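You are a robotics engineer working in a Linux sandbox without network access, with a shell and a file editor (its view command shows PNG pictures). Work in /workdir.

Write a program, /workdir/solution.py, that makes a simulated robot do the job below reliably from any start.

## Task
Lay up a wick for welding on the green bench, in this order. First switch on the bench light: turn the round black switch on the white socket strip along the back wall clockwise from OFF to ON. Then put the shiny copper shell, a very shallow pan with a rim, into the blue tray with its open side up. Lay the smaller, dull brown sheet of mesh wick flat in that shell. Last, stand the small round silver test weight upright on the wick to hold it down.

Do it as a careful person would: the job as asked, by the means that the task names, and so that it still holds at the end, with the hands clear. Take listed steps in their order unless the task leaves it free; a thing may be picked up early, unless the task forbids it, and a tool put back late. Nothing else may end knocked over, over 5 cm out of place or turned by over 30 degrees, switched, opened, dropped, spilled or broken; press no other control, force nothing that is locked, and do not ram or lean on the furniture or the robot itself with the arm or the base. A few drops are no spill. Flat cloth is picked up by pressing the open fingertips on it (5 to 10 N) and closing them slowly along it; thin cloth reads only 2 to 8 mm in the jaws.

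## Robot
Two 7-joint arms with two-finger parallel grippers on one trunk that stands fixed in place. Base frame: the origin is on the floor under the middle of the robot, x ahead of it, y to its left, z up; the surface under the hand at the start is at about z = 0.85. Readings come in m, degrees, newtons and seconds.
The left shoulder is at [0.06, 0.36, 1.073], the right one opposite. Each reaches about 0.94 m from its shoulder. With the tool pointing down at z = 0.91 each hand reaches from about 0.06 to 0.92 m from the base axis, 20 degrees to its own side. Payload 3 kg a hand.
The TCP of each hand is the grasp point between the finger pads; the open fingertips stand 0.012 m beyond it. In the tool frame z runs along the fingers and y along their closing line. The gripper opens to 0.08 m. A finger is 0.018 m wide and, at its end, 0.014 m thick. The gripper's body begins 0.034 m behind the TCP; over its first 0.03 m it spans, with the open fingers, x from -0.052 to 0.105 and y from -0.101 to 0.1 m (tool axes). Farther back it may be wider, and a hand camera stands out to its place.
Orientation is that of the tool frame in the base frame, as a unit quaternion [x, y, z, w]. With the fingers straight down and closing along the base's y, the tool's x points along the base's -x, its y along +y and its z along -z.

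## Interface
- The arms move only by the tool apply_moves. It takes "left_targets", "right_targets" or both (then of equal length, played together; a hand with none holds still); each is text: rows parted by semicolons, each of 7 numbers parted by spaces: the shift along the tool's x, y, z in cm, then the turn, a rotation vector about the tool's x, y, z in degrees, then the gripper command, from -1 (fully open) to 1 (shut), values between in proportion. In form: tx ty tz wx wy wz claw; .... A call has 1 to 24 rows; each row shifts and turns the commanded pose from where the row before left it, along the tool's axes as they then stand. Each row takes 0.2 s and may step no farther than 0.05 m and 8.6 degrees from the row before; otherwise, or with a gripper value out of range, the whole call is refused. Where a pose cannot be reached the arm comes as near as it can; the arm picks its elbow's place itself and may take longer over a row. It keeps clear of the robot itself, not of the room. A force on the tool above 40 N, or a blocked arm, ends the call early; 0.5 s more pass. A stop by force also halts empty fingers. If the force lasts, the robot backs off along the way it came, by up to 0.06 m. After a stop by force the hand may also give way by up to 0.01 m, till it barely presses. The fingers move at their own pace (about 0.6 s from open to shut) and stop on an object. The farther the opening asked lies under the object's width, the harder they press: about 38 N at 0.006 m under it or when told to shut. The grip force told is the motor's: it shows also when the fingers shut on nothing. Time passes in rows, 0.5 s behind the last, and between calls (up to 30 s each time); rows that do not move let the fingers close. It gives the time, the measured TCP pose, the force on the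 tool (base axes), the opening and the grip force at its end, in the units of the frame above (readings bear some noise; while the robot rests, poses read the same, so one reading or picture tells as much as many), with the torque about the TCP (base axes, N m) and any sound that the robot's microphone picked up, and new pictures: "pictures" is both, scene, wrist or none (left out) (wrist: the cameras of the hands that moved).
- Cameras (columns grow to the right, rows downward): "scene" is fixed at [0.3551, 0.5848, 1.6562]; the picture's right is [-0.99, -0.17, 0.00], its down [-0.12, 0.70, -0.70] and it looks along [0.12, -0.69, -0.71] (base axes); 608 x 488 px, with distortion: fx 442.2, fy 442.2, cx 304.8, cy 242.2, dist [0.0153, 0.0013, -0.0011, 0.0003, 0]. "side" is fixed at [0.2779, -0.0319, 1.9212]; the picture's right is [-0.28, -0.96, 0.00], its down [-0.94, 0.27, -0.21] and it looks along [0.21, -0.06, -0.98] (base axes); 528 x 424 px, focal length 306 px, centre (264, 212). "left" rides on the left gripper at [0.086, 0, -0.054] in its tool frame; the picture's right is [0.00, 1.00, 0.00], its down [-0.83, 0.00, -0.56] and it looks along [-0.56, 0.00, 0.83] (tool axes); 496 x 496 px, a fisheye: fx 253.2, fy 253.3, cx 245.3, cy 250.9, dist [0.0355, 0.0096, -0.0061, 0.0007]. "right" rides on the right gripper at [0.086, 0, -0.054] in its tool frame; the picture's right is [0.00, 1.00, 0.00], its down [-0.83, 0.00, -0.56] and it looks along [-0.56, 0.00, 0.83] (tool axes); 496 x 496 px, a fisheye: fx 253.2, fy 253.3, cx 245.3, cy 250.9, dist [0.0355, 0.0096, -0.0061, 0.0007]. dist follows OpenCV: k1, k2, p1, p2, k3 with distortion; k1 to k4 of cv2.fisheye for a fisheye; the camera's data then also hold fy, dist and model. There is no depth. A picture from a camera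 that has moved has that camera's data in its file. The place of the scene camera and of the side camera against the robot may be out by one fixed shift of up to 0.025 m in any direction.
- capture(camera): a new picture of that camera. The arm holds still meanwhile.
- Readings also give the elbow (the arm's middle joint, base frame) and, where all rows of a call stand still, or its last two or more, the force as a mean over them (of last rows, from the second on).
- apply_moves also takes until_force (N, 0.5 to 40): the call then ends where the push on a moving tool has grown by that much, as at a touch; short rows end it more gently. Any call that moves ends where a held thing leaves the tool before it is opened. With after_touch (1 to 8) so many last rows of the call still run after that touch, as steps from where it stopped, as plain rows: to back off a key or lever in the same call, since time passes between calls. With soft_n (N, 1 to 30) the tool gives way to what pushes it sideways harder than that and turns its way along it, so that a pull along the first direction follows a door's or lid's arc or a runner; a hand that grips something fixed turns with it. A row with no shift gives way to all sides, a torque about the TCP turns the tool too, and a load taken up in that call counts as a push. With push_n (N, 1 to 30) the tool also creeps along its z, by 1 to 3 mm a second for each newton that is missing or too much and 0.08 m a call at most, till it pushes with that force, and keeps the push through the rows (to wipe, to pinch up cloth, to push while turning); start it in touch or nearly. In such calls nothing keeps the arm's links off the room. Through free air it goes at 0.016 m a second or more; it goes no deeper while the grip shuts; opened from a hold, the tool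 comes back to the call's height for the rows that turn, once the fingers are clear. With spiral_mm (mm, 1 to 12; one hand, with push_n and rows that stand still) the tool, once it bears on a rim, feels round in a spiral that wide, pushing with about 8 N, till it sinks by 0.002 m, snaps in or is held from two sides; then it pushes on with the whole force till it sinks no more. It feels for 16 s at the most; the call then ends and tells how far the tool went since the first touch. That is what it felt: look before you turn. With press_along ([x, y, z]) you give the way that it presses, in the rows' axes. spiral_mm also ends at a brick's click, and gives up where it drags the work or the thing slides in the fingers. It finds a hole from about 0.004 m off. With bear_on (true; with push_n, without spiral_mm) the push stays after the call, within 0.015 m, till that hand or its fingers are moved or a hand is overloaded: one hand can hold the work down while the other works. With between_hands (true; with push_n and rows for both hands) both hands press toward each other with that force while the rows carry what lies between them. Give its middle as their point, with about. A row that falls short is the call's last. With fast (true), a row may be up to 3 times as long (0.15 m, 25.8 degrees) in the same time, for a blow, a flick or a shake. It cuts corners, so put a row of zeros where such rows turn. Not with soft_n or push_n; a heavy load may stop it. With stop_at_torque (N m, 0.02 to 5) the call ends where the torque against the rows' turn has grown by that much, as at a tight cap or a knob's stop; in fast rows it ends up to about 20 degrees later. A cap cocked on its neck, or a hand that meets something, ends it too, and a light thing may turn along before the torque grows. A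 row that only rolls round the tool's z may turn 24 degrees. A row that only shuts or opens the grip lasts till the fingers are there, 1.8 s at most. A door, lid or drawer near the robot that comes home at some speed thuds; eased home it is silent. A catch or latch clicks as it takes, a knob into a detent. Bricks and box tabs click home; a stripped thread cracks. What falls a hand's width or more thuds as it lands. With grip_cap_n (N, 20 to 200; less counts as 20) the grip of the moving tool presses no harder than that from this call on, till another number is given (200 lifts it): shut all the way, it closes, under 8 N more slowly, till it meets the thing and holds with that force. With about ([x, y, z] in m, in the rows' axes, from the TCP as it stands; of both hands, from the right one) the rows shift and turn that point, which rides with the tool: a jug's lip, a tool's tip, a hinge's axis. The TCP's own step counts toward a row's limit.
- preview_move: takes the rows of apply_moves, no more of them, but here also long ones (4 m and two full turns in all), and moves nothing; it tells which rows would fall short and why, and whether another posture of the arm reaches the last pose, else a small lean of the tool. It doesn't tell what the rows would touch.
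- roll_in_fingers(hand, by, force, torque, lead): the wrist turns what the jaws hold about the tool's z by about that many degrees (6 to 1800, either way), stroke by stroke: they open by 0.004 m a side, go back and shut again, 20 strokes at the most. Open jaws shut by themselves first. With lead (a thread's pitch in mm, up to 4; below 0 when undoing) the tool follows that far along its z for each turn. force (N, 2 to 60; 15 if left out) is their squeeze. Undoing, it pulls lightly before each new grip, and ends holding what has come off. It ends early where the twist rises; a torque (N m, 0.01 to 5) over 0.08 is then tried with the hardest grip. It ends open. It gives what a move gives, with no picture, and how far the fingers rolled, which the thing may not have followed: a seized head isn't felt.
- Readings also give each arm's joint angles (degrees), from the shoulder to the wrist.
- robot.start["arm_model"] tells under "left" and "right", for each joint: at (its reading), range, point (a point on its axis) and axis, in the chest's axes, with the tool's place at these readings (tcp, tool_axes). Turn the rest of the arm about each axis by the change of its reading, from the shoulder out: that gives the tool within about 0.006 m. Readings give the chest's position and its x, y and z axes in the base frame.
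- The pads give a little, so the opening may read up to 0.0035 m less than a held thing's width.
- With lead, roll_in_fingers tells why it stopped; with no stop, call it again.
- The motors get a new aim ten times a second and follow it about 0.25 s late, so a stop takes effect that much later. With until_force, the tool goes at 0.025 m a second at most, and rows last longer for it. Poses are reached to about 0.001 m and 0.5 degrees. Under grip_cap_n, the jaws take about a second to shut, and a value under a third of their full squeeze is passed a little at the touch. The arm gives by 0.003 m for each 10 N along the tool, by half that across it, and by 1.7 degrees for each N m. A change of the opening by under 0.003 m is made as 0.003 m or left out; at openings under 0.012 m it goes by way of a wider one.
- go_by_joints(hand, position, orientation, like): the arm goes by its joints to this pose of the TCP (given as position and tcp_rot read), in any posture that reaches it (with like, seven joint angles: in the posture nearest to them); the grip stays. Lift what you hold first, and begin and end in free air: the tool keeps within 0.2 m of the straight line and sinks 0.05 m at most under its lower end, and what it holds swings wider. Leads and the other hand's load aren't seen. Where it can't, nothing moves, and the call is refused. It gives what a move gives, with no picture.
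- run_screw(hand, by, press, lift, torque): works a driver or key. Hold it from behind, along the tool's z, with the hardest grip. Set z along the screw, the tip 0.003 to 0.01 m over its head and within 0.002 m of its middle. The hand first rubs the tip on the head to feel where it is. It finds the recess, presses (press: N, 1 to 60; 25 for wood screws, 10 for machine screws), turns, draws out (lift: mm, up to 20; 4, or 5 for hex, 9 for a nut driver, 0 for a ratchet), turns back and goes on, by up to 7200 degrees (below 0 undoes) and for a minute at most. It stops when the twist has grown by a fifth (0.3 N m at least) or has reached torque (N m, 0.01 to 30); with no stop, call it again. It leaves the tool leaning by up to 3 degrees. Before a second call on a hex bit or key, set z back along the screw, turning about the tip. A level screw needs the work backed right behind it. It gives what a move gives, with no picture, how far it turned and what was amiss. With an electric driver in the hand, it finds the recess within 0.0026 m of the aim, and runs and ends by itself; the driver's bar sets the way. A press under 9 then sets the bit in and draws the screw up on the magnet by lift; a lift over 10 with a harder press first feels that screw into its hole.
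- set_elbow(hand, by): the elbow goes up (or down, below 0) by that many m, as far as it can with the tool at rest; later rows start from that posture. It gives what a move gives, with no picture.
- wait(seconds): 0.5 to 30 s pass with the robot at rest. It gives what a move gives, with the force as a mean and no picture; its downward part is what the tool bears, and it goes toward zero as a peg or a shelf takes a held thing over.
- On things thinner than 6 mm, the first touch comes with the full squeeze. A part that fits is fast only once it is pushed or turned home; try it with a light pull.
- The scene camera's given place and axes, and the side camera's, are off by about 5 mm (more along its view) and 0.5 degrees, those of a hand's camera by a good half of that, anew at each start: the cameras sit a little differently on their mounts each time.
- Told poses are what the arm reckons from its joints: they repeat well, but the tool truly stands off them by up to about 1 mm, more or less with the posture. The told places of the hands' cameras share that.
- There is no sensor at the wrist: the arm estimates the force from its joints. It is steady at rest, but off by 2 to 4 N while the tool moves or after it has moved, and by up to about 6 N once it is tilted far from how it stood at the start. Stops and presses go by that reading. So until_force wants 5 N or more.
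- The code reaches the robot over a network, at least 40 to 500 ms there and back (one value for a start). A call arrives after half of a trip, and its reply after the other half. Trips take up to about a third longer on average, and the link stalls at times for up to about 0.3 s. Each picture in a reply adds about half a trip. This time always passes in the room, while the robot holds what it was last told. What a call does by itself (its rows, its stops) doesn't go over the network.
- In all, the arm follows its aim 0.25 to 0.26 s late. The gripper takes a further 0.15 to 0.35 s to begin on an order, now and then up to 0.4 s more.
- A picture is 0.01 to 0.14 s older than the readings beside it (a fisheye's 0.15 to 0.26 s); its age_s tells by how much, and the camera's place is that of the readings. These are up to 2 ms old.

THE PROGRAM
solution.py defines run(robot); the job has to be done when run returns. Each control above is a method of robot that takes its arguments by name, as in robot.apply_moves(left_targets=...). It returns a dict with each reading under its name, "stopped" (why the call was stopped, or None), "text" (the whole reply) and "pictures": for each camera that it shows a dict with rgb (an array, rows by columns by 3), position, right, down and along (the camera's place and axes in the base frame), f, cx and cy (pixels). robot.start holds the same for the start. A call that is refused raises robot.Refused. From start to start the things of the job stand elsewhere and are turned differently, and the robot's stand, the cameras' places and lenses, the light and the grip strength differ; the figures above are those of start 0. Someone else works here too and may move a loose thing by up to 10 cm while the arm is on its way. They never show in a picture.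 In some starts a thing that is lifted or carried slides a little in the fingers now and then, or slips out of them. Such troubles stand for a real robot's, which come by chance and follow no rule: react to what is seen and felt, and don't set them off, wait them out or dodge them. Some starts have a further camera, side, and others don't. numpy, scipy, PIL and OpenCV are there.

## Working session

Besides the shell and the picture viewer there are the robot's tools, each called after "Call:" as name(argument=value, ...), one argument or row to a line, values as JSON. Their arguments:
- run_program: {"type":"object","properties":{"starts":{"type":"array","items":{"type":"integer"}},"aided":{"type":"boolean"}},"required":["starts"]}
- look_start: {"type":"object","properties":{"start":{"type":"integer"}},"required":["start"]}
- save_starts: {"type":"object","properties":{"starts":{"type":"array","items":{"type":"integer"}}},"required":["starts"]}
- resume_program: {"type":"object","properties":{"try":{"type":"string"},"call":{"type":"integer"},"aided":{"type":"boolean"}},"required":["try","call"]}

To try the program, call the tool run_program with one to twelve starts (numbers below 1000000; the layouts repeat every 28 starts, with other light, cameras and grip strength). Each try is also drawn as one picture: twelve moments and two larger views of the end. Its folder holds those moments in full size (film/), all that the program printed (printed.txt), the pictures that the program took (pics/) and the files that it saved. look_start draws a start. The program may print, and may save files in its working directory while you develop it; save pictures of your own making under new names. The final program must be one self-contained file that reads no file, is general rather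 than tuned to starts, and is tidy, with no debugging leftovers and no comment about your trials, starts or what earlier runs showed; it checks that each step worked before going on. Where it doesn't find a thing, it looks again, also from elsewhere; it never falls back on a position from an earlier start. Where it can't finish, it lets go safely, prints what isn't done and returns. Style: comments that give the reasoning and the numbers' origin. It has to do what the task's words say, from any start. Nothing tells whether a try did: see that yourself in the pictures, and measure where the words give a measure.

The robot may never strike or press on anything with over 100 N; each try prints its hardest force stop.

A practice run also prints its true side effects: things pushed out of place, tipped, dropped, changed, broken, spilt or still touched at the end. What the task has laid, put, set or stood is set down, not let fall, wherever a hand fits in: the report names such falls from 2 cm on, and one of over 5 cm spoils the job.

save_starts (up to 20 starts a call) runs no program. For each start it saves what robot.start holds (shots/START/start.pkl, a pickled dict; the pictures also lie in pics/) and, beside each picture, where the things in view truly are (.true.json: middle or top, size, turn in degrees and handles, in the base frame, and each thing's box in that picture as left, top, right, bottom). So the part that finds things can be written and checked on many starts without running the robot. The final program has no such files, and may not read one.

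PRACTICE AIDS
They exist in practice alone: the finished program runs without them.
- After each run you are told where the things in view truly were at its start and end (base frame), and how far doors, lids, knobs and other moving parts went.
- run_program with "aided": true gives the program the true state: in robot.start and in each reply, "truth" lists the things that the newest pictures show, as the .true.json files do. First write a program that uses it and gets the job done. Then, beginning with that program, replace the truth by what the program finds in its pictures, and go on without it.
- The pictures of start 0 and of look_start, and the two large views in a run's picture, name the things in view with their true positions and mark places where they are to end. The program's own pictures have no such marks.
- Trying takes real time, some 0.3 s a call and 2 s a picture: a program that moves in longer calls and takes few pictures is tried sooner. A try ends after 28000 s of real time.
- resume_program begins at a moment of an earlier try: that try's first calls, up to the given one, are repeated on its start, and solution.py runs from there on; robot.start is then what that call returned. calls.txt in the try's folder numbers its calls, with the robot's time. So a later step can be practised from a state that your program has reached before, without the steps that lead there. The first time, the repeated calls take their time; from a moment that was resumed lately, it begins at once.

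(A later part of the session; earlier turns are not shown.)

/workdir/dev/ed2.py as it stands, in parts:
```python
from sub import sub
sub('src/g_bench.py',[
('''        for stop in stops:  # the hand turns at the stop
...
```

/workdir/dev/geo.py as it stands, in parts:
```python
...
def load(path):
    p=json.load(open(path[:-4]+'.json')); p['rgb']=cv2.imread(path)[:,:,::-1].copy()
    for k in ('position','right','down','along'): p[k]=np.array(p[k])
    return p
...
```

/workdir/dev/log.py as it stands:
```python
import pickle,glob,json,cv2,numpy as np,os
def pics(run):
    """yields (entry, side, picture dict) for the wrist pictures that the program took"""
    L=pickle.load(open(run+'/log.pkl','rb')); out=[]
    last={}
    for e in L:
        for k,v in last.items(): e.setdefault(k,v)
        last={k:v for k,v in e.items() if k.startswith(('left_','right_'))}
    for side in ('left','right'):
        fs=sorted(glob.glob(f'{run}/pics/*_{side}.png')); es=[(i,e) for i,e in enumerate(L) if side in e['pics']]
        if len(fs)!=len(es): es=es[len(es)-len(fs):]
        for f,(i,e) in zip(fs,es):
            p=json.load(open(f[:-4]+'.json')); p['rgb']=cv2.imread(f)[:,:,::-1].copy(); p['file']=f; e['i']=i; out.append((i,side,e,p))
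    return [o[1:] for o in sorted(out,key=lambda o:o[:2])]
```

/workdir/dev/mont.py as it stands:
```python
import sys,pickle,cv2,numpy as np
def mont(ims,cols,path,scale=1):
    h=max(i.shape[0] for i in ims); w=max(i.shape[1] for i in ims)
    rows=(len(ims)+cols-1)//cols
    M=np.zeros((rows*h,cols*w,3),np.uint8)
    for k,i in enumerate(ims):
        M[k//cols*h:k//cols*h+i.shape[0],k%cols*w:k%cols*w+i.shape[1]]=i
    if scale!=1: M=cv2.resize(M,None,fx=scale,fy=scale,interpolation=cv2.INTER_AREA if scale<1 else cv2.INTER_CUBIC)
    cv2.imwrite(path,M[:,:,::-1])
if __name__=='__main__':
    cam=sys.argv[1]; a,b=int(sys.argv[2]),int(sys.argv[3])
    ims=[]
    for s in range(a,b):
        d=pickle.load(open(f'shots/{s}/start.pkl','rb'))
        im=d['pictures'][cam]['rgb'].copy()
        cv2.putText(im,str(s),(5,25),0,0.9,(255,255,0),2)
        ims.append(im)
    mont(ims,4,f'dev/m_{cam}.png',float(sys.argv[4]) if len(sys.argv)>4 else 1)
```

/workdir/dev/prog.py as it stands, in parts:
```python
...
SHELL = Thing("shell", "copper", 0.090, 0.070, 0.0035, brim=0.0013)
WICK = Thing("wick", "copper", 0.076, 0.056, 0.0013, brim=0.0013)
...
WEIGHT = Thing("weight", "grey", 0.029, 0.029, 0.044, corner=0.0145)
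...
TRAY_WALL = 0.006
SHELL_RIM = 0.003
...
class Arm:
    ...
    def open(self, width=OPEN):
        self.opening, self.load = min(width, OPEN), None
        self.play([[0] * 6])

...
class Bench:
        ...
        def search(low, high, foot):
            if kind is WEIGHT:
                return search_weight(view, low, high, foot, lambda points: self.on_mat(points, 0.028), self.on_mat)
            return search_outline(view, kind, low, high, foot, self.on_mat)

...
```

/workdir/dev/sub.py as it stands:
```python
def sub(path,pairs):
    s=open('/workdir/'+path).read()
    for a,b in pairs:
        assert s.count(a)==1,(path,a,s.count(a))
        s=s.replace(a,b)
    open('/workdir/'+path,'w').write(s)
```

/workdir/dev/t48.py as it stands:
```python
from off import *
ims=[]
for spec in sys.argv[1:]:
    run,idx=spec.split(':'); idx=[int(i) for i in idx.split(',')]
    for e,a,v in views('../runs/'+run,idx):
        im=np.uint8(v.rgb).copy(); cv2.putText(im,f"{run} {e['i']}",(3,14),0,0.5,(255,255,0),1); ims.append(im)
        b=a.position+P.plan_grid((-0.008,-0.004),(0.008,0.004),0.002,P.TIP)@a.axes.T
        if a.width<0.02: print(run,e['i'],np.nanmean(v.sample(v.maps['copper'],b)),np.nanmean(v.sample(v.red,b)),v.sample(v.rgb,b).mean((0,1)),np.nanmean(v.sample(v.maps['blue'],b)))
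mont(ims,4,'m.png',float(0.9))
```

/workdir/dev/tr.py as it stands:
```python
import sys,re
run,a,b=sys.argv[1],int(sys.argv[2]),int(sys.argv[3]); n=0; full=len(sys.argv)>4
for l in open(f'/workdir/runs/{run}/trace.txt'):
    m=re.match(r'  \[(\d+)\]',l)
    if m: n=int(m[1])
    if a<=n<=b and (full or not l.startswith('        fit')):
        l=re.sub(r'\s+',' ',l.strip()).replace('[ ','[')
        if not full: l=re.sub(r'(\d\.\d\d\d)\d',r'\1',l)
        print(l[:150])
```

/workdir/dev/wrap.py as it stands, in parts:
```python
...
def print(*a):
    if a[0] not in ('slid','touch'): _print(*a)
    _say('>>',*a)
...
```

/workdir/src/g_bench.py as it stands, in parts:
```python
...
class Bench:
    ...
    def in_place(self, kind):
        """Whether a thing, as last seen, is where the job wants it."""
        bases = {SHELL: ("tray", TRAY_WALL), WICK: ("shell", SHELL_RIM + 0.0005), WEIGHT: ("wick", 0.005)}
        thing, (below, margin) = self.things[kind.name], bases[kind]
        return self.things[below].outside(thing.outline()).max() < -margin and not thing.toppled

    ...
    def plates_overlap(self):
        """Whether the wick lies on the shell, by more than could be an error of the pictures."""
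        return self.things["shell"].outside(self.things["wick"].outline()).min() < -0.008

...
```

```bash
cd /workdir/dev && cat > t86.py <<'E'
from off import *
import pickle,glob
R=[]
for run in sorted(glob.glob('/workdir/runs/0*_start*')):
    try: L=pickle.load(open(run+'/log.pkl','rb'))
    except Exception: continue
    for i,e in enumerate(L):
        if i and e['kw'].get('grip_cap_n')==20:
            h='left' if 'left_targets' in e['kw'] else 'right'
            claw=float(e['kw'][h+'_targets'].split()[-1]); op=(1-claw)*0.04
            if abs(op-0.044)>0.002: continue
            p=L[i-1]; pos=np.array(p[h+'_position']); A=P.Rotation.from_quat(p[h+'_tcp_rot']).as_matrix()
            if pos[2]>0.875: continue
            ok=abs(e[h+'_gripper_width']-0.055)<0.002
            k=p['known'].get('mesh wick'); off=(np.array(k['centre'])-pos)@A*1000 if k else [np.nan]*3
            j=next((j for j in range(i+1,len(L)) if L[j]['pics']),len(L)-1); k2=L[min(j+12,len(L)-1)]['known'].get('mesh wick')
            R.append((int(run.split('/')[-1][:3]),ok,np.degrees(A[2,1]),np.degrees(A[2,0]),off[0],off[1],pos[2],p[h+'_joint angles'][3],k2['centre'][2] if k2 else np.nan,p[h+'_ft_force'][2]))
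            if k2 and k2['centre'][2]<0.8495: print(run[-14:],i,np.round(R[-1],3))
R=np.array(R,float); np.save('grips.npy',R)
for lo,hi in((0,20),(20,30),(30,50)):
    m=(R[:,0]>=lo)&(R[:,0]<hi); print(lo,hi,m.sum(),(1-R[m,1]).sum())
m=R[:,0]>=26
def tab(name,v,edges):
    print(name,[f'{a}..{b}: {int((1-R[m&(v>=a)&(v<b),1]).sum())}/{(m&(v>=a)&(v<b)).sum()}' for a,b in zip(edges,edges[1:])])
tab('slant y',abs(R[:,2]),[0,.03,.06,.1,1]); tab('slant x',abs(R[:,3]),[0,.1,.2,.3,2]); tab('off x',abs(R[:,4]),[0,3,13,30]); tab('off y',abs(R[:,5]),[0,.5,1,2,9]); tab('z',R[:,6],[.86,.8618,.862,.8622,.8625,.864,.868,.875]); tab('elbow',R[:,7],[0,110,130,150,170])
E
python t86.py
```

```text
ns/016_start13 152 [ 16.      1.     -0.146  -0.177  -0.357   0.107   0.863 158.1     0.847   1.4  ]
ns/016_start13 199 [ 16.      0.      0.117  -0.396  -0.101   1.632   0.862 157.6     0.847   1.3  ]
ns/016_start13 246 [ 16.      0.      0.     -0.      0.238   0.153   0.862 157.7     0.847   0.4  ]
ns/018_start15 12 [ 18.      1.     -0.106   0.043   0.334  -0.482   0.862 155.      0.847  -0.1  ]
ns/018_start15 23 [ 18.      0.      0.299   0.126  -0.305   0.226   0.862 154.9     0.847  -0.3  ]
ns/018_start15 29 [ 18.      1.      0.     -0.      0.364   0.487   0.862 154.8     0.847   0.6  ]
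ns/018_start15 34 [ 18.      1.      0.     -0.      0.075   0.353   0.862 155.      0.847  -1.1  ]
ns/018_start15 44 [ 18.      0.      0.213  -0.086   1.015   0.364   0.862 154.7     0.847   0.2  ]
ns/018_start15 55 [ 18.      0.      0.149   0.063   0.127  -0.173   0.863 154.7     0.847   1.6  ]
ns/018_start15 61 [ 18.      1.     -0.021   0.255  -0.34   -0.273   0.862 154.7     0.847  -1.7  ]
ns/018_start15 66 [ 18.      1.      0.106  -0.043   0.019   0.827   0.863 154.8     0.847   1.6  ]
ns/018_start15 76 [ 18.      0.     -0.276   0.235  -0.333  -0.08    0.863 154.6     0.847   2.1  ]
ns/018_start15 88 [ 18.      1.     -0.043  -0.106   0.09   -0.064   0.862 154.6     0.847   1.4  ]
ns/018_start15 93 [ 18.      1.     -0.064   0.149  -0.035  -0.27    0.862 154.3     0.847  -0.6  ]
ns/018_start15 98 [ 18.      1.      0.     -0.     -0.203   0.499   0.862 154.6     0.847   0.8  ]
ns/018_start15 108 [ 18.      1.      0.     -0.     -0.348   0.359   0.862 154.6     0.847  -0.4  ]
ns/018_start15 118 [ 18.      1.     -0.043  -0.106  -0.328   0.227   0.863 154.6     0.847   0.7  ]
ns/018_start15 123 [ 18.      1.      0.129   0.318   0.219  -0.03    0.862 154.3     0.847   1.4  ]
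ns/018_start15 128 [ 18.      1.      0.149   0.063   0.004   0.96    0.862 154.4     0.847   0.8  ]
ns/018_start15 138 [ 18.      1.     -0.106   0.043   0.35    0.225   0.862 154.4     0.847  -0.2  ]
ns/018_start15 148 [ 18.      1.      0.129   0.318   0.713  -0.108   0.862 154.2     0.847  -0.2  ]
ns/018_start15 153 [ 18.      1.     -0.086  -0.212  -0.243  -0.12    0.862 154.7     0.847   1.1  ]
ns/018_start15 158 [ 18.      1.     -0.17    0.192  -0.18    0.036   0.862 154.4     0.847  -1.3  ]
ns/018_start15 168 [ 18.      0.      0.02   -0.255  -0.582   0.217   0.862 154.8     0.847   1.   ]
ns/018_start15 179 [ 18.      1.     -0.022  -0.361   0.43    0.21    0.862 154.8     0.847   1.4  ]
ns/018_start15 184 [ 18.      1.      0.106  -0.043  -0.338   0.339   0.862 154.6     0.847  -0.3  ]
ns/018_start15 189 [ 18.      1.      0.043   0.106  -0.095  -0.219   0.862 154.4     0.847   0.9  ]
ns/018_start15 199 [ 18.      0.      0.255   0.021  -0.146  -0.048   0.862 154.5     0.847   1.   ]
ns/018_start15 210 [ 18.      1.     -0.043  -0.106  -0.406  -0.127   0.862 154.7     0.847   1.5  ]
ns/018_start15 215 [ 18.      1.      0.129   0.319  -0.213  -0.447   0.862 154.4     0.847   0.   ]
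ns/018_start15 220 [ 18.      1.      0.043   0.106   0.048  -0.081   0.863 154.5     0.847   0.9  ]
ns/018_start15 230 [ 18.      1.     -0.212   0.086   0.05   -0.171   0.862 154.4     0.847   1.8  ]
ns/018_start15 240 [ 18.      1.     -0.169   0.192   0.451  -0.328   0.862 154.2     0.847   0.   ]
ns/018_start15 245 [ 18.      1.     -0.086  -0.212  -0.027   0.089   0.862 154.6     0.847  -0.3  ]
ns/018_start15 250 [ 18.      1.      0.127  -0.298   0.281   0.466   0.863 154.6     0.847   0.1  ]
ns/018_start15 261 [ 18.      1.     -0.021   0.255  -0.396   0.365   0.862 154.4     0.847   0.2  ]
ns/018_start15 271 [ 18.      1.     -0.319   0.128  -0.164   0.209   0.863 154.5     0.847   1.6  ]
ns/018_start15 276 [ 18.      1.     -0.149  -0.063   0.085   0.1     0.863 154.6     0.847   0.4  ]
ns/018_start15 281 [ 18.      1.     -0.043  -0.106  -0.531   0.726   0.862 154.7     0.847   1.2  ]
ns/018_start15 291 [ 18.      0.     -0.126   0.299  -0.054   0.591   0.863 154.3     0.847  -1.1  ]
ns/018_start15 302 [ 18.      1.      0.063  -0.149   0.041   0.553   0.862 154.5     0.847   0.8  ]
ns/018_start15 307 [ 18.      1.      0.106  -0.043  -0.279  -0.3     0.863 154.5     0.847   1.   ]
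ns/018_start15 312 [ 18.      1.     -0.02    0.255  -0.323   0.715   0.862 154.3     0.847   0.   ]
ns/018_start15 323 [ 18.      1.     -0.02    0.255   0.086  -0.281   0.862 154.1     0.847   0.6  ]
ns/018_start15 333 [ 18.      1.      0.021  -0.255   0.686  -0.087   0.862 154.6     0.847   0.6  ]
ns/018_start15 338 [ 18.      0.     -0.298  -0.127  -0.324   0.279   0.863 154.5     0.847   0.8  ]
ns/018_start15 344 [ 18.      1.      0.043   0.106   0.192   0.059   0.862 154.2     0.847   1.2  ]
ns/018_start15 354 [ 18.      0.      0.298   0.127  -0.665  -0.261   0.862 154.3     0.847   1.5  ]
ns/018_start15 366 [ 18.      1.     -0.042  -0.107   0.167   0.145   0.862 154.3     0.847   2.6  ]
ns/018_start15 371 [ 18.      1.     -0.255  -0.023   0.093   0.544   0.863 154.3     0.847   0.7  ]
ns/018_start15 376 [ 18.      1.     -0.042  -0.107   0.509  -0.22    0.863 154.2     0.847   0.7  ]
ns/018_start15 387 [ 18.      1.      0.022  -0.255  -0.022  -0.073   0.862 154.4     0.847   0.8  ]
ns/018_start15 397 [ 18.      1.     -0.042  -0.107   0.405   0.915   0.862 154.2     0.847   1.6  ]
ns/018_start15 402 [ 18.      0.      0.255   0.022   0.789   0.419   0.862 154.2     0.847   1.1  ]
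ns/018_start15 408 [ 18.      1.      0.     -0.     -0.968   0.603   0.862 154.3     0.847   0.6  ]
ns/018_start15 418 [ 18.      1.      0.022  -0.255   0.552   0.191   0.862 154.2     0.847   1.3  ]
ns/018_start15 428 [ 18.      1.      0.213  -0.084  -0.494  -0.521   0.862 154.4     0.847   1.7  ]
ns/018_start15 433 [ 18.      1.      0.084   0.213  -0.175   0.27    0.862 154.2     0.847   1.6  ]
ns/018_start15 438 [ 18.      1.      0.107  -0.042   0.102   0.612   0.863 154.2     0.847   0.3  ]
ns/018_start15 448 [ 18.      0.     -0.169  -0.426   0.004  -0.317   0.863 154.5     0.847   0.4  ]
ns/018_start15 459 [ 18.      1.      0.042   0.107   0.968  -0.042   0.862 153.9     0.847   0.6  ]
ns/018_start15 464 [ 18.      1.     -0.065   0.149   0.027  -0.343   0.862 154.1     0.847   1.9  ]
ns/018_start15 469 [ 18.      1.     -0.149  -0.065   0.06   -0.609   0.862 154.2     0.847   1.6  ]
ns/018_start15 479 [ 18.      1.      0.023  -0.255  -0.735  -0.189   0.862 154.4     0.847   1.3  ]
ns/018_start15 489 [ 18.      1.     -0.084  -0.213   0.466   0.001   0.862 154.2     0.847   0.1  ]
ns/018_start15 494 [ 18.      0.      0.255   0.023  -0.694   0.401   0.862 154.2     0.847   1.   ]
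ns/018_start18 12 [ 18.      1.     -0.248   0.064   0.383  -0.006   0.862 104.2     0.847   1.3  ]
ns/018_start18 23 [18.     1.    -0.011  0.162  0.293  0.159  0.862 99.9    0.847  1.5  ]
ns/018_start18 28 [ 18.      1.      0.087  -0.075  -0.296  -0.074   0.862 100.3     0.847   2.9  ]
ns/018_start18 33 [ 18.      1.     -0.248   0.064  -0.027  -0.049   0.862 100.      0.847   2.6  ]
ns/018_start18 43 [ 18.      1.      0.162   0.012  -0.014   0.576   0.862 100.3     0.847   1.7  ]
ns/018_start18 53 [ 18.      0.     -0.312  -0.184   0.9    -0.261   0.862 100.      0.847   1.7  ]
ns/018_start18 59 [ 18.      1.     -0.023   0.323  -0.46    0.06    0.862 101.2     0.847   0.9  ]
ns/018_start18 64 [ 18.      1.     -0.011   0.162   0.704  -1.214   0.862 100.8     0.847   1.1  ]
ns/018_start18 74 [ 18.      1.      0.162   0.011  -0.002  -0.032   0.862 101.      0.847   2.3  ]
ns/018_start18 84 [ 18.      1.     -0.097   0.237   0.408  -0.345   0.862 100.6     0.847   1.2  ]
ns/018_start18 89 [ 18.      1.     -0.011   0.162   0.043  -0.917   0.862 100.6     0.847   1.3  ]
ns/018_start18 94 [ 18.      1.      0.011  -0.162   0.004  -0.2     0.862 100.9     0.847   1.3  ]
ns/018_start18 104 [ 18.      1.      0.      0.     -0.325  -0.157   0.862 100.8     0.847   1.8  ]
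ns/018_start18 114 [ 18.      1.      0.259  -0.225   0.242   0.628   0.862 100.9     0.847   1.6  ]
ns/018_start18 119 [ 18.      0.     -0.248   0.064  -0.109  -0.643   0.863 100.4     0.847   1.1  ]
ns/018_start18 125 [ 18.      0.     -0.075  -0.086   0.3    -0.126   0.862 101.      0.847  -0.1  ]
ns/018_start18 136 [ 18.      1.     -0.022   0.323   0.175   0.274   0.862 100.6     0.847   2.2  ]
ns/018_start18 146 [ 18.      0.     -0.41    0.052   0.386  -0.678   0.863 100.5     0.847   2.4  ]
ns/018_start18 152 [ 18.      1.     -0.075  -0.087  -0.04    0.326   0.862 101.6     0.847   1.6  ]
ns/018_start18 157 [ 18.      1.     -0.011   0.162   0.251  -0.139   0.862 101.2     0.847   1.3  ]
ns/018_start18 167 [ 18.      0.     -0.41    0.053   1.024  -0.463   0.863 101.      0.847   2.4  ]
ns/018_start18 178 [ 18.      1.     -0.099   0.237   0.535   0.54    0.862 101.7     0.847   1.9  ]
ns/018_start18 183 [ 18.      1.     -0.075  -0.086  -0.376  -0.637   0.862 101.9     0.847   1.9  ]
ns/018_start18 188 [ 18.      1.      0.098  -0.237   0.051  -0.727   0.863 102.      0.847   1.2  ]
ns/018_start18 198 [ 18.      1.      0.086  -0.075   0.156   0.266   0.862 102.      0.847   2.2  ]
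ns/018_start18 208 [ 18.      1.      0.075   0.086  -0.471   0.352   0.862 101.9     0.847   1.7  ]
ns/018_start18 213 [ 18.      1.      0.173  -0.151   0.06   -0.543   0.862 101.8     0.847   1.9  ]
ns/018_start18 218 [ 18.      1.     -0.075  -0.086  -0.249  -0.453   0.862 101.6     0.847   1.7  ]
ns/018_start18 228 [ 18.      1.     -0.087   0.075   0.07   -0.803   0.862 101.4     0.847   1.8  ]
ns/018_start18 238 [ 18.      1.      0.      0.      0.427  -0.564   0.862 101.3     0.847   1.2  ]
ns/018_start18 243 [ 18.      1.     -0.162  -0.011   0.385  -0.121   0.862 101.2     0.847   1.1  ]
ns/018_start18 248 [ 18.      1.      0.      0.      0.608   0.017   0.862 101.3     0.847   0.5  ]
ns/018_start18 258 [ 18.      1.      0.011  -0.162  -0.209  -0.271   0.862 101.4     0.847   1.5  ]
ns/018_start18 268 [ 18.      1.     -0.011   0.162  -0.06   -0.196   0.862 101.      0.847   2.1  ]
ns/018_start18 273 [ 18.      1.      0.      0.     -0.352  -0.355   0.862 101.1     0.847   1.1  ]
ns/018_start18 278 [ 18.      1.     -0.075  -0.087   0.13   -0.607   0.862 101.      0.847   1.3  ]
ns/018_start18 288 [ 18.      1.      0.15    0.173  -0.36   -0.186   0.862 100.9     0.847   1.4  ]
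ns/018_start18 298 [ 18.      0.      0.011  -0.162   0.555   0.127   0.862 101.      0.847   0.8  ]
ns/018_start18 304 [ 18.      1.     -0.086   0.075   0.323   0.273   0.862 100.9     0.847   1.3  ]
ns/018_start18 309 [ 18.      1.      0.086  -0.075   0.057   0.28    0.862 101.2     0.847   2.1  ]
ns/018_start18 319 [ 18.      1.      0.173  -0.15    0.13   -0.756   0.862 101.1     0.847   2.   ]
ns/018_start18 329 [ 18.      1.     -0.162  -0.011   0.03    0.231   0.862 101.      0.847   1.6  ]
ns/018_start18 334 [ 18.      1.     -0.064  -0.248   0.135  -0.808   0.862 101.1     0.847   0.6  ]
ns/018_start18 339 [ 18.      1.     -0.098   0.237  -0.046  -0.688   0.862 100.7     0.847   0.7  ]
ns/018_start18 349 [ 18.      1.     -0.011   0.162  -0.37   -0.254   0.862 101.      0.847   1.5  ]
ns/018_start18 359 [ 18.      1.      0.011  -0.162   0.202  -0.229   0.862 101.      0.847   1.6  ]
ns/018_start18 364 [ 18.      1.      0.011  -0.162   0.258  -0.54    0.862 100.5     0.847   1.8  ]
ns/018_start18 369 [ 18.      1.      0.098  -0.237   0.684   0.193   0.862 100.7     0.847   1.6  ]
ns/018_start18 379 [ 18.      1.      0.022  -0.323  -0.089  -0.387   0.862 100.8     0.847   1.   ]
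ns/018_start18 389 [ 18.      0.     -0.011   0.162   0.378   0.045   0.862 100.6     0.847   1.6  ]
ns/018_start18 395 [ 18.      0.     -0.162  -0.011   0.018  -0.576   0.862 101.2     0.847   2.2  ]
ns/018_start18 401 [ 18.      0.      0.26   -0.225   0.159   0.032   0.862 102.4     0.847   3.   ]
ns/018_start18 412 [ 18.      1.      0.086  -0.075   0.408   0.635   0.863 101.2     0.847   1.9  ]
ns/018_start18 423 [ 18.      1.     -0.011   0.162  -0.169  -0.988   0.862 103.2     0.847   2.3  ]
ns/018_start18 428 [ 18.      1.      0.      0.      0.057   0.396   0.862 103.5     0.847   0.7  ]
ns/018_start18 433 [ 18.      0.      0.173  -0.151  -0.523   0.344   0.863 104.      0.847   2.1  ]
ns/018_start18 444 [ 18.      1.      0.011  -0.162   0.176  -0.426   0.862 103.      0.847   1.9  ]
ns/018_start18 454 [ 18.      1.     -0.011   0.162   0.651  -0.9     0.862 102.6     0.847   2.3  ]
ns/018_start18 459 [ 18.      1.     -0.011   0.162   0.307   0.257   0.862 102.8     0.847   1.4  ]
ns/018_start18 464 [ 18.      1.      0.097  -0.237  -0.165  -0.092   0.862 103.3     0.847   1.5  ]
ns/018_start18 474 [ 18.      1.     -0.098   0.237   0.462   0.048   0.862 102.6     0.847   1.2  ]
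ns/018_start18 484 [ 18.      0.     -0.087   0.074   0.204  -0.523   0.862 102.4     0.847   2.6  ]
ns/018_start18 490 [ 18.      1.      0.05    0.41   -0.355  -0.474   0.862 102.1     0.847   1.9  ]
ns/018_start18 495 [ 18.      0.      0.323   0.025  -0.727  -0.157   0.863 102.5     0.847   2.9  ]
ns/018_start18 506 [ 18.      1.     -0.013   0.161  -0.588  -0.92    0.862 101.1     0.847   2.   ]
ns/018_start18 516 [ 18.      1.      0.162   0.013   0.049  -0.344   0.862 101.3     0.847   1.3  ]
ns/018_start18 521 [ 18.      1.     -0.087   0.074   0.365  -0.144   0.862 100.9     0.847   1.8  ]
ns/018_start18 526 [ 18.      1.      0.      0.      0.178   0.478   0.862 101.4     0.847   0.2  ]
ns/018_start18 536 [ 18.      1.     -0.114   0.397  -0.093  -0.077   0.862 100.9     0.847   1.7  ]
ns/018_start18 546 [ 18.      1.      0.1    -0.236  -0.279  -0.777   0.862 101.1     0.847   1.1  ]
ns/018_start18 551 [ 18.      1.      0.074   0.087   0.462  -0.802   0.862 100.7     0.847   2.1  ]
ns/018_start18 556 [ 18.      1.      0.      0.      0.348  -0.359   0.862 100.6     0.847   1.   ]
ns/018_start18 566 [ 18.      1.      0.087  -0.074   0.405   0.528   0.862 100.9     0.847   2.1  ]
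ns/018_start18 577 [ 18.      1.     -0.162  -0.013   0.185  -0.098   0.862 101.4     0.847   1.3  ]
ns/018_start18 582 [ 18.      1.     -0.074  -0.087  -0.212  -0.152   0.862 101.5     0.847   1.3  ]
ns/018_start18 587 [ 18.      1.      0.099  -0.236  -0.659  -0.012   0.863 101.8     0.847   1.5  ]
ns/018_start18 597 [ 18.      1.      0.013  -0.162  -0.441  -0.434   0.862 101.8     0.847   1.7  ]
ns/018_start18 607 [ 18.      1.      0.012  -0.162  -0.265   0.043   0.862 101.7     0.847   2.3  ]
ns/018_start18 612 [ 18.      1.      0.074   0.087  -0.183   0.215   0.863 101.5     0.847   2.5  ]
ns/018_start18 617 [ 18.      1.     -0.074  -0.087  -0.622  -0.189   0.862 101.6     0.847   1.3  ]
ns/018_start18 627 [ 18.      1.      0.074   0.087  -0.298   0.131   0.862 101.5     0.847   1.7  ]
ns/018_start18 637 [ 18.      1.     -0.013   0.162  -0.094  -0.393   0.862 101.3     0.847   1.4  ]
ns/018_start18 642 [ 18.      1.      0.013  -0.162  -0.41   -0.236   0.862 101.5     0.847   2.4  ]
ns/018_start18 647 [ 18.      1.     -0.149  -0.174  -0.273  -0.63    0.862 101.4     0.847   1.2  ]
ns/018_start18 657 [ 18.      1.      0.013  -0.162  -0.919  -0.258   0.862 101.4     0.847   0.9  ]
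ns/018_start18 668 [ 18.      1.     -0.013   0.162   0.398  -0.471   0.862 102.8     0.847   0.6  ]
ns/018_start18 673 [ 18.      1.      0.236   0.1     0.364  -0.817   0.863 102.9     0.847   2.5  ]
ns/018_start18 678 [ 18.      0.     -0.323  -0.025  -0.484  -0.464   0.863 102.8     0.847   2.3  ]
/045_start8405 232 [ 45.      0.      0.008   0.229  19.846   0.872   0.862 159.5     0.847   0.3  ]
0 20 470 79.0
20 30 68 7.0
30 50 151 16.0
slant y ['0..0.03: 8/103', '0.03..0.06: 8/46', '0.06..0.1: 4/44', '0.1..1: 1/5']
slant x ['0..0.1: 3/48', '0.1..0.2: 3/71', '0.2..0.3: 10/44', '0.3..2: 5/35']
off x ['0..3: 17/166', '3..13: 2/13', '13..30: 2/19']
off y ['0..0.5: 9/102', '0.5..1: 9/56', '1..2: 3/40', '2..9: 0/0']
z ['0.86..0.8618: 1/6', '0.8618..0.862: 4/17', '0.862..0.8622: 3/30', '0.8622..0.8625: 7/57', '0.8625..0.864: 3/52', '0.864..0.868: 2/15', '0.868..0.875: 1/21']
elbow ['0..110: 3/32', '110..130: 4/47', '130..150: 7/71', '150..170: 7/47']
```

```bash
cd /workdir/dev && for f in x_grip.py x_grip2.py x_grip3.py x_grip4.py x_tip.py; do echo "== $f"; cat $f | cut -c1-170 | head -40; done; ls ../runs | grep "^01[0-9]" | tr '\n' ' '
```

```text
== x_grip.py
def run(robot):
    from numpy import array
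    r=robot.apply_moves(left_targets="0 0 0 0 0 0 1",grip_cap_n=200); print(r['clock'],r['left_gripper_width'],r['left_gripper_force'])
    for k in range(12):
        rows=["0 0 -1 0 0 0 1"]*4 if k==0 else [f"0 {1.5*(-1)**k} 0 0 0 0 1"]*5
        r=robot.apply_moves(left_targets="; ".join(rows),pictures='wrist')
        t=[t for t in r['truth'] if t['name']=='clean shell']
        print(r['clock'],r['left_gripper_width'],r['left_gripper_force'],r['stopped'],[((array(x['centre'])-r['left_position']).round(4),x['tilt']) for x in t])
        if r['stopped']: break
== x_grip2.py

def run(robot):
    import random
    arms=[Arm(robot,'left'),Arm(robot,'right')]
    for a in arms: a.hover([0.38,-a.sign*0.2],0); a.picture()
    t=T('mesh wick'); p=np.array(t['centre']); p[2]=BENCH+TIP
    _,arm,yaw=min(((a.strain(p,y),a,y) for a in arms for y in (t['yaw'],t['yaw']+180)),key=lambda w:w[0])
    arms[arm is arms[0]].park(); arm.hover(p,yaw); arm.opening=0.07
    res={}
    def steps(ws,**kw):
        lines=[f"0 0 0 0 0 0 {1-2*w/OPEN:.4f}" for w in ws]
        arm.opening=ws[-1]
        return arm.read(robot.apply_moves(**{arm.side+'_targets':'; '.join(lines)},**kw))
    for n in range(42):
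        arm.opening=0.07
        arm.go(np.append(p+[0,0,0.012],yaw))
        if n%3==0:
            arm.picture(); t=T('mesh wick'); p[:2]=t['centre'][:2]; yaw+=wrap(t['yaw']-yaw,180)
        pose=np.append(p+np.append(np.random.randn(2)*0.0007,0),yaw+np.random.randn()*0.7)
        arm.touch_down(pose); z0=arm.position[2]
        m='ABCDEFG'[n%7]
        if m in 'BF': arm.glide(arm.position-0.0015*UP)
        if m=='D': arm.glide(arm.position-0.0007*UP)
        slow=[0.067,0.064,0.061,0.058,0.055,0.052]
        if m=='A': r=steps([0.044],grip_cap_n=20)
        if m in 'BCD': r=steps(slow,grip_cap_n=20)
        if m=='E': r=steps(slow,grip_cap_n=20,push_n=5)
        if m=='F': r=steps([0.067,0.064,0.061,0.0575,0.0545],grip_cap_n=200)
        if m=='G': r=steps([0.054],grip_cap_n=200)
        w=arm.width; f=r[arm.side+'_gripper_force']; z1=arm.position[2]
        arm.glide(arm.position+0.006*UP,step=0.003)
        res.setdefault(m,[]).append(f"{w*1000:.1f}/{arm.width*1000:.1f}/{f:.0f}/{(z1-z0)*1000:.1f}"+('STOP' if r['stopped'] else ''))
        arm.glide(arm.position-0.005*UP,step=0.003); arm.open(0.07)
    for m in res: _say('RES',m,*res[m])
== x_grip3.py

def run(robot):
    global _VERB
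    _VERB=False
    arms=[Arm(robot,'left'),Arm(robot,'right')]
    for a in arms: a.hover([0.38,-a.sign*0.2],0); a.picture()
    t=T('mesh wick'); p=np.array(t['centre']); p[2]=BENCH+TIP
    _,arm,yaw=min(((a.strain(p,y),a,y) for a in arms for y in (t['yaw'],t['yaw']+180)),key=lambda w:w[0])
    arms[arm is arms[0]].park(); arm.hover(p,yaw); arm.opening=0.07; yaw=arm.yaw
    arm.go(np.append(p+[0,0,0.04],yaw)); arm.picture()
    rng=np.random.default_rng(1)
    def steps(ws,**kw):
        lines=[f"0 0 0 0 0 0 {1-2*w/OPEN:.4f}" for w in ws]
        arm.opening=ws[-1]
        return arm.read(robot.apply_moves(**{arm.side+'_targets':'; '.join(lines)},**kw))
    M='AKLMNO'
    for n in range(132):
        m=M[n%6]
        arm.opening={'M':0.061,'N':0.08}.get(m,0.07)
        t=T('mesh wick'); p[:2]=t['centre'][:2]; yaw+=wrap(t['yaw']-yaw,180)
        if t['centre'][2]<0.85: _say('SUNK',n); break
        pose=np.append(p,yaw)
        arm.follow([(arm.at_height(0.872),0.03),(pose+[*rng.normal(size=2)*0.004,0.025,rng.normal()*4],0.03),(raised(pose,0.008),0.02)])
        if np.linalg.norm(np.array(T('mesh wick')['centre'][:2])-p[:2])>0.003: continue
        arm.touch_down(pose)
        if m=='L': r=arm.play([[0,0,-0.0003,0,0,0]])
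        elif m=='O': r=steps([0.0585],grip_cap_n=20)
        else: r=arm.play([[0]*6])
        s0=bool(r['stopped']); z0=arm.position[2]; tilt=np.degrees(arm.axes[2,:2]); fz=r[arm.side+'_ft_force'][2]
        r=steps([{'K':0,'O':0.053}.get(m,0.044)],grip_cap_n=20)
        ok=0.0535<arm.width<0.057 and r[arm.side+'_gripper_force']>2
        _say('RES',m,int(ok),int(bool(r['stopped']) or s0),f"{z0*1000-862:.1f} {tilt[1]:.2f} {tilt[0]:.2f} {fz} {arm.width*1000:.1f} {arm.position[2]*1000-862:.1f}")
        if not ok: arm.opening=arm.width; arm.glide(arm.position+0.006*UP)
        arm.open(0.07)
== x_grip4.py

def run(robot):
    global _VERB
    _VERB=False
    arms=[Arm(robot,'left'),Arm(robot,'right')]
    for a in arms: a.hover([0.38,-a.sign*0.2],0); a.picture()
    t=T('mesh wick'); p=np.array(t['centre']); p[2]=BENCH+TIP
    _,arm,yaw=min(((a.strain(p,y),a,y) for a in arms for y in (t['yaw'],t['yaw']+180)),key=lambda w:w[0])
    arms[arm is arms[0]].park(); arm.hover(p,yaw); arm.opening=0.07; yaw=arm.yaw
    arm.go(np.append(p+[0,0,0.04],yaw)); arm.picture()
    rng=np.random.default_rng(1)
    def steps(ws,**kw):
        lines=[f"0 0 0 0 0 0 {1-2*w/OPEN:.4f}" for w in ws]
        arm.opening=ws[-1]
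        return arm.read(robot.apply_moves(**{arm.side+'_targets':'; '.join(lines)},**kw))
    M=[0.0554,0.0550,0.0546,0.0542]
    p0=p.copy()
    for n in range(88):
        m=M[n%4]
        arm.opening=0.07
        t=T('mesh wick'); p[:2]=t['centre'][:2]; yaw+=wrap(t['yaw']-yaw,180)
        if t['centre'][2]<0.85: _say('SUNK',n); break
        pose=np.append(p,yaw)
        arm.follow([(arm.at_height(0.872),0.03),(pose+[*rng.normal(size=2)*0.004,0.025,rng.normal()*4],0.03),(raised(pose,0.008),0.02)])
        if np.linalg.norm(np.array(T('mesh wick')['centre'][:2])-p[:2])>0.003: continue
        arm.touch_down(pose+[*rng.normal(size=2)*0.0007,0,rng.normal()*0.7])
        r=arm.play([[0]*6])
        s0=bool(r['stopped']); z0=arm.position[2]; tilt=np.degrees(arm.axes[2,:2]); fz=r[arm.side+'_ft_force'][2]
        r=steps([m],grip_cap_n=20)
        w1,g1,z1=arm.width,r[arm.side+'_gripper_force'],arm.position[2]
        r2=arm.glide(arm.position+0.010*UP,step=0.005)
        ok=T('mesh wick')['centre'][2]>0.856
        _say('RES',m,int(ok),int(bool(r['stopped']) or s0),f"{z0*1000-862:.1f} {tilt[1]:.2f} {tilt[0]:.2f} {fz} {w1*1000:.1f} {z1*1000-862:.1f} {g1} {arm.width*1000:.1f} 
        if ok: arm.touch_down(np.append(p0,yaw))
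        arm.open(0.07)
== x_tip.py

def _tt(kind):
    t=T(_NM[kind.name]); return replace(kind,place=np.array([*t['centre'][:2],BENCH]),yaw=t['yaw']*(kind is not WEIGHT))
def run(robot):
    global _VERB
    _VERB=False
    arms=[Arm(robot,'left'),Arm(robot,'right')]
    bench=Bench(np.array(T('wick bench light switch')['centre'])+[0.011,0,0]); bench.survey(arms,KINDS.values()); job=Job(arms,bench)
    job.next_step=lambda:WEIGHT
    rng=np.random.default_rng(int(abs(arms[0].position[0]+bench.things['tray'].place[0])*1e6))
    tray=bench.things['tray']; home=bench.things['weight'].place
    job.goals=lambda kind:[(tray.place+0.004*UP,y,0) for y in range(0,360,15)]
    for n in range(9):
        bench.note(_tt(WEIGHT))
        room,arm,pose=job.best_grip(bench.things['weight'])
        if room<0.002: _say('no room'); break
        job.travel(arm,raised(pose,0.06),0.056); arm.go(pose); job.grip(WEIGHT)
        arm.go(raised(arm.pose,CARRY-(pose[2]-0.02)))
        d=tray.place-home; d[2]=0; d/=np.linalg.norm(d)
        wall=next(home+d*f for f in np.arange(0,0.6,0.001) if tray.outside(home+d*f)<-0.003)
        aimat=wall+d*(-0.06 if n<3 else rng.uniform(-0.02,0.02)); aimat[2]=arm.position[2]
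        lead=0.075
        arm.go(np.append(aimat-d*(lead+0.04),arm.yaw))
        rows=straight(arm.position,arm.axes,arm.position+d*0.1599,arm.axes,0.04)
        lines=[" ".join(f"{v:.4f}" for v in (*np.multiply(r[:3],100),0,0,0,0.6 if i<1 else -0.1)) for i,r in enumerate(rows)]
        arm.holding=None; arm.opening=0.044
        arm.read(robot.apply_moves(**{arm.side+'_targets':'; '.join(lines)}))
        arm.glide(arm.position+0.05*UP); robot.wait(seconds=3); arm.picture()
        t=T('test weight'); c=np.array(t['centre'])
        _print(n,'aim %.0f'%((aimat-wall)@d*1000),'ends %.0f %.0f'%((c-wall)@d*1000,np.cross(d,c-wall)[2]*1000),'z',c[2],'tilt',t['tilt'],'yaw',t['yaw'])
        if t['tilt']>10 or c[2]>0.89: break
    else: return
    for h in (LOOKING,LOOKING+0.04,LOOKING+0.085):
        job.look_at(c,h)
        job.failed.append((job.arm,job.arm.yaw)); job.failed.append((job.arm,job.arm.yaw)); job.failed.append((job.arm,job.arm.yaw));job.failed.append((job.arm,job.arm.ya
    job.arm.go(np.array([*c[:2],0.97,job.arm.yaw])); job.arm.picture()
    job.rise(); 
    for a in sorted(arms, key=lambda arm: -arm.sign * arm.position[1]): a.hover([0.38,-a.sign*0.2],0); a.picture()
    _print('finally',T('test weight'))
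010_start0 010_start10 011_start0 011_start1 011_start10 012_start11 012_start12 012_start2 012_start3 012_start4 012_start5 012_start8 012_start9 013_start3 014_start4 015_start1 015_start11 015_start13 015_start14 015_start15 015_start16 015_start3 015_start4 016_start1 016_start13 016_start16 016_start4 016_start6 016_start9 017_start14 017_start15 017_start16 017_start17 017_start18 017_start19 017_start20 017_start22 018_start13 018_start15 018_start18 018_start20 018_start4 019_start15 019_start18 019_start20 
```

```bash
cd /workdir/runs && for r in 018_* 019_*; do echo -n "$r: "; grep -c RES $r/trace.txt | tr '\n' ' '; grep SUNK $r/trace.txt | tr '\n' ' '; awk '/^RES/{n[$2]++; ok[$2]+=$3} END{for(k in n) printf "%s %d/%d  ",k,ok[k],n[k]; print ""}' $r/trace.txt; done; for r in 018_start15 018_start18; do tail -n 3 $r/trace.txt; done; grep RES 019_start15/trace.txt | head -12; grep -h RES 019_*/trace.txt | awk '$3==0' | head -30
```

```text
018_start13: 132 N 12/22  A 16/22  O 13/22  K 15/22  L 15/22  M 15/22  
018_start15: 94 SUNK 94 N 15/15  A 9/16  O 12/15  K 13/16  L 14/16  M 13/16  
018_start18: 131 SUNK 131 N 17/22  A 21/22  O 21/21  K 18/22  L 17/22  M 20/22  
018_start20: 132 N 17/22  A 21/22  O 14/22  K 20/22  L 21/22  M 19/22  
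018_start4: 132 N 19/22  A 19/22  O 21/22  K 18/22  L 20/22  M 19/22  
019_start15: 88 0.0542 14/22  0.055 2/22  0.0554 17/22  0.0546 15/22  
019_start18: 69 SUNK 69 0.0542 16/17  0.055 1/17  0.0554 13/18  0.0546 14/17  
019_start20: 88 0.0542 20/22  0.055 13/22  0.0554 18/22  0.0546 19/22  
RES L 1 0 0.2 -0.08 -0.21 0.1 55.1 0.2
RES M 0 0 0.5 0.26 0.02 1.0 44.1 0.5
SUNK 94
RES M 1 0 0.6 0.24 0.10 2.5 55.2 0.6
RES N 0 0 0.7 -0.32 -0.03 2.3 44.1 0.6
SUNK 131
RES 0.0554 1 0 0.4 0.00 -0.00 -0.5 55.7 0.4 2.9 55.7 2.5
RES 0.055 0 0 0.7 0.07 0.47 -0.2 54.8 0.7 41.2 54.8 41.7
RES 0.0546 1 0 0.6 0.19 0.17 1.6 55.1 0.6 15.4 55.1 16.5
RES 0.0542 1 0 0.3 -0.09 -0.21 0.9 55.1 0.3 16.0 55.1 16.8
RES 0.0554 0 0 0.5 -0.19 -0.17 -1.4 55.7 0.5 3.0 55.1 0.2
RES 0.055 0 0 0.4 -0.15 -0.06 0.0 55.4 0.4 11.2 54.8 41.1
RES 0.0546 0 1 0.8 -0.30 -0.12 0.5 51.3 1.5 0.2 54.5 0.1
RES 0.0542 0 0 0.4 0.04 0.11 0.2 55.1 0.6 16.8 51.3 0.1
RES 0.0554 1 0 0.5 -0.17 0.19 -0.4 55.7 0.5 2.1 55.7 2.2
RES 0.055 0 0 0.5 -0.11 0.04 0.5 55.4 0.5 11.4 54.8 41.2
RES 0.0546 1 0 0.2 -0.11 0.04 -0.4 55.1 0.2 16.9 55.1 16.8
RES 0.0542 1 0 0.5 0.12 -0.30 -0.3 55.1 0.5 17.2 55.1 17.6
RES 0.055 0 0 0.7 0.07 0.47 -0.2 54.8 0.7 41.2 54.8 41.7
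RES 0.0554 0 0 0.5 -0.19 -0.17 -1.4 55.7 0.5 3.0 55.1 0.2
RES 0.055 0 0 0.4 -0.15 -0.06 0.0 55.4 0.4 11.2 54.8 41.1
RES 0.0546 0 1 0.8 -0.30 -0.12 0.5 51.3 1.5 0.2 54.5 0.1
RES 0.0542 0 0 0.4 0.04 0.11 0.2 55.1 0.6 16.8 51.3 0.1
RES 0.055 0 0 0.5 -0.11 0.04 0.5 55.4 0.5 11.4 54.8 41.2
RES 0.0554 0 0 0.5 -0.26 -0.02 0.3 55.7 0.6 3.2 55.1 0.0
RES 0.055 0 1 0.4 -0.13 -0.32 -0.8 54.8 1.9 3.7 55.7 0.0
RES 0.055 0 0 0.6 -0.26 -0.02 1.8 55.1 0.7 42.2 55.4 0.1
RES 0.055 0 0 0.6 0.04 0.11 1.5 55.4 0.5 12.4 54.8 42.0
RES 0.0546 0 0 0.5 -0.18 0.18 0.8 55.1 0.5 16.3 54.2 0.8
RES 0.0542 0 1 0.5 -0.22 0.07 1.7 51.3 1.9 0.1 54.5 0.2
RES 0.055 0 0 0.4 0.04 0.11 0.2 55.4 0.4 26.2 54.8 41.2
RES 0.0546 0 1 0.7 -0.29 0.22 2.2 54.5 1.8 0.0 54.8 0.2
RES 0.0542 0 0 0.8 -0.40 -0.10 0.9 51.6 1.9 0.0 54.8 0.2
RES 0.055 0 0 0.2 0.04 0.11 -0.4 54.8 0.2 41.1 54.8 40.8
RES 0.0554 0 0 0.5 0.36 -0.01 1.0 55.7 0.5 3.3 55.1 0.0
RES 0.055 0 0 0.4 -0.07 0.15 1.6 55.1 0.4 41.6 54.8 41.4
RES 0.0542 0 1 0.4 0.36 -0.00 1.0 54.5 1.7 0.0 54.5 0.0
RES 0.055 0 0 0.5 0.04 0.11 0.0 54.8 0.5 41.4 54.8 41.1
RES 0.0542 0 1 0.5 -0.11 -0.33 0.5 51.3 1.6 0.0 54.2 0.1
RES 0.055 0 1 0.5 -0.04 0.25 -0.5 54.8 1.7 0.1 54.8 0.1
RES 0.055 0 0 0.1 -0.04 -0.11 0.4 54.8 0.1 41.4 54.8 41.4
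RES 0.0546 0 1 0.7 -0.29 -0.15 0.7 54.8 1.4 0.1 54.8 0.1
RES 0.055 0 0 0.4 0.04 0.11 0.9 55.4 0.4 11.8 54.8 41.4
RES 0.0542 0 1 0.6 0.18 -0.18 0.5 54.2 1.8 1.6 54.5 0.0
RES 0.055 0 1 0.4 -0.18 -0.18 1.4 54.8 1.6 0.1 54.8 0.1
RES 0.0546 0 1 0.3 0.04 -0.25 0.1 54.8 2.0 0.1 54.8 0.2
RES 0.0554 0 0 0.5 -0.33 0.11 1.3 55.7 0.5 2.8 55.1 0.0
RES 0.055 0 1 0.8 0.47 -0.03 1.3 52.8 1.8 0.0 55.7 0.2
```

```bash
cd /workdir && cat > dev/ed6.py <<'E'
from sub import sub
sub('src/g_bench.py',[
('''        bases = {SHELL: ("tray", TRAY_WALL), WICK: ("shell", SHELL_RIM + 0.0005), WEIGHT: ("wick", 0.005)}
''','''        wall = TRAY_WALL / 2 if self.plates_overlap() else TRAY_WALL  # under the wick, the shell may touch the wall
        bases = {SHELL: ("tray", wall), WICK: ("shell", SHELL_RIM + 0.0005), WEIGHT: ("wick", 0.005)}
''')])
E
cd dev && python ed6.py && cd .. && python dev/tr.py 045_start8419 0 200 | awk '/slipped/{n++} n>=1' | grep -v "^\[" | grep -v "confirm\|find tray" | cut -c1-120 | head -48
```

```text
>> With the wick: the wick slipped out of the fingers
find wick 0.53
update_on_shell True [106.3 54.4 -4. ] err [-0.7 -2.3] z0.0 y-14.2 tilt24
update_leaning True err [-0.3 1. ] z0.0 y-3.0 tilt24
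next_action ##### step wick: wick (array([0.367, 0.099, 0.85 ]), np.float64(145.0))
find wick 0.48
find wick 0.99 [0.373 0.088 0.85 ] 148.2 err [-0.6 0.8] z0.0 y0.2 tilt0
next_action ##### step wick: wick None
find weight 0.46
find wick 0.99 [0.376 0.089 0.85 ] 147.8 err [2.1 1. ] z0.0 y-0.2 tilt0
find wick 0.98 [0.374 0.089 0.85 ] 148.0 err [0.8 1.9] z0.0 y-0.0 tilt0
find wick 0.76 [0.367 0.094 0.85 ] 147.9 err [-6.4 6.1] z0.0 y-0.1 tilt0
>> With the wick: the wick isn't where it was seen
find wick 1.00 [0.375 0.089 0.85 ] 148.0 err [1.7 1.2] z0.0 y-0.0 tilt0
next_action ##### step wick: wick None
find weight 0.45
find wick 0.99 [0.375 0.088 0.85 ] 148.1 err [1.1 0.4] z0.0 y0.1 tilt0
find wick 0.98 [0.375 0.088 0.85 ] 148.1 err [1.2 0.9] z0.0 y0.1 tilt0
find wick 0.73 [0.365 0.094 0.85 ] 148.0 err [-8.5 6.4] z0.0 y0.0 tilt0
>> With the wick: the wick isn't where it was seen
find wick 1.00 [0.374 0.089 0.85 ] 148.1 err [0.7 1. ] z0.0 y0.1 tilt0
next_action ##### step wick: wick None
find weight 0.46
find wick 0.98 [0.376 0.089 0.85 ] 147.9 err [2.4 1.2] z0.0 y-0.1 tilt0
find wick 0.99 [0.374 0.090 0.85 ] 147.9 err [0.6 2.1] z0.0 y-0.1 tilt0
find wick 0.74 [0.375 0.089 0.85 ] 147.9 err [1.6 1. ] z0.0 y-0.1 tilt0
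find wick 0.66
>> With the wick: the wick isn't between the fingers
find wick 0.98 [0.375 0.088 0.85 ] 147.9 err [1.5 0.9] z0.0 y-0.1 tilt0
next_action ##### step wick: wick None
find weight 0.43
find wick 0.99 [0.376 0.089 0.85 ] 148.0 err [2.3 1.6] z0.0 y-0.0 tilt0
find wick 0.98 [0.374 0.090 0.85 ] 148.0 err [0.5 2.2] z0.0 y-0.0 tilt0
find wick 0.74 [0.375 0.089 0.85 ] 147.8 err [1.8 1.2] z0.0 y-0.2 tilt0
find wick 0.66
>> With the wick: the wick isn't between the fingers
find wick 0.98 [0.375 0.088 0.85 ] 147.9 err [1.6 0.7] z0.0 y-0.1 tilt0
next_action ##### step wick: wick None
find weight 0.45
find wick 0.98 [0.375 0.088 0.85 ] 148.1 err [1.2 0.5] z0.0 y0.1 tilt0
find wick 0.97 [0.373 0.089 0.85 ] 148.1 err [-0.5 1.8] z0.0 y0.1 tilt0
find wick 0.75 [0.367 0.093 0.85 ] 148.1 err [-6.7 5.5] z0.0 y0.1 tilt0
>> With the wick: the wick isn't where it was seen
find wick 0.99 [0.375 0.088 0.85 ] 148.1 err [1.1 0.9] z0.0 y0.1 tilt0
next_action ##### step wick: wick None
find weight 0.43
find wick 0.98 [0.376 0.089 0.85 ] 147.9 err [2.4 1.1] z0.0 y-0.1 tilt0
find wick 0.99 [0.374 0.090 0.85 ] 147.9 err [0.6 2.2] z0.0 y-0.1 tilt0
```

```bash
cd /workdir && python dev/tr.py 045_start8419 0 200 x | awk '/slipped/{n++} n>=1' | grep -B4 "find wick 0.7[3-6]\|find wick 0.66" | cut -c1-120 | head -24; cd dev; python - <<'E'
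import re
n=None; out=[]
for l in open('/workdir/runs/045_start8419/trace.txt'):
    m=re.match(r'  \[(\d+)\]',l)
    if m: n=int(m[1])
    if re.search(r'find wick 0\.(7[3-6]|66)',l): out.append(n)
print(out)
import subprocess
subprocess.run(['python','t48.py','045_start8419:'+','.join(map(str,[out[0]-2,out[0],out[2],out[3]]))])
E
```

```text
[96] 185 apply r [0.375 0.0895 0.9022] F[1 -1 0] w0.0690 q[53 14 2 127 0 38 -93]
[97] 187 apply r [0.3745 0.0901 0.8697] F[0 -1 0] w0.0690 q[54 18 2 128 -1 34 -92]
[98] 188 apply r [0.3744 0.09 0.8697] F[0 -1 0] w0.0690 q[54 18 2 128 -1 34 -92]
fit wick [0. 1. 0.95 0.95] err [-6.4 6.1] z0.0 y-0.1 tilt0
find wick 0.76 [0.3676 0.0941 0.85 ] 147.9 err [-6.4 6.1] z0.0 y-0.1 tilt0
--
find wick 0.98 [0.3752 0.0889 0.85 ] 148.1 err [1.2 0.9] z0.0 y0.1 tilt0
[111] 213 apply l [0.375 0.0887 0.87 ] F[0 1 0] w0.0690 q[40 1 1 154 0 25 -171]
[112] 214 apply l [0.375 0.0887 0.87 ] F[0 0 0] w0.0690 q[40 1 1 154 0 25 -171]
fit wick [0. 1. 0.9 0.95] err [-8.5 6.4] z0.0 y0.0 tilt0
find wick 0.73 [0.3655 0.0944 0.85 ] 148.0 err [-8.5 6.4] z0.0 y0.0 tilt0
--
[128] 242 apply r [0.3747 0.09 0.9031] F[1 -2 1] w0.0690 q[54 14 1 127 -1 38 -92]
[129] 244 apply r [0.3746 0.0897 0.8694] F[0 0 2] w0.0690 q[53 18 2 128 -1 34 -93]
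[130] 245 apply r [0.3745 0.0897 0.8696] F[0 0 2] w0.0690 q[53 18 2 128 -1 34 -93]
fit wick [1. 0. 0.95 0.95] err [1.6 1. ] z0.0 y-0.1 tilt0
find wick 0.74 [0.3756 0.089 0.85 ] 147.9 err [1.6 1. ] z0.0 y-0.1 tilt0
[131] 246 apply r [0.3756 0.0891 0.8695] F[0 0 1] w0.0690 q[53 18 2 128 -1 34 -93]
[132] 249 apply r [0.3752 0.0893 0.8626] F[-1 -1 1] w0.0690 q[53 19 2 128 -2 33 -92] stopped in row 11 (right hand): the
[133] 250 apply r [0.3752 0.0894 0.8626] F[-1 -1 1] w0.0690 q[53 19 2 128 -2 34 -92]
fit wick [0. 1. 0.85 0.85] err [-10.3 8.5] z0.0 y-0.2 tilt0
find wick 0.66
--
[143] 264 apply r [0.3745 0.0905 0.9019] F[2 -2 0] w0.0686 q[51 14 4 127 -2 38 -91]
[98, 112, 130, 133, 145, 148, 162, 177]
```

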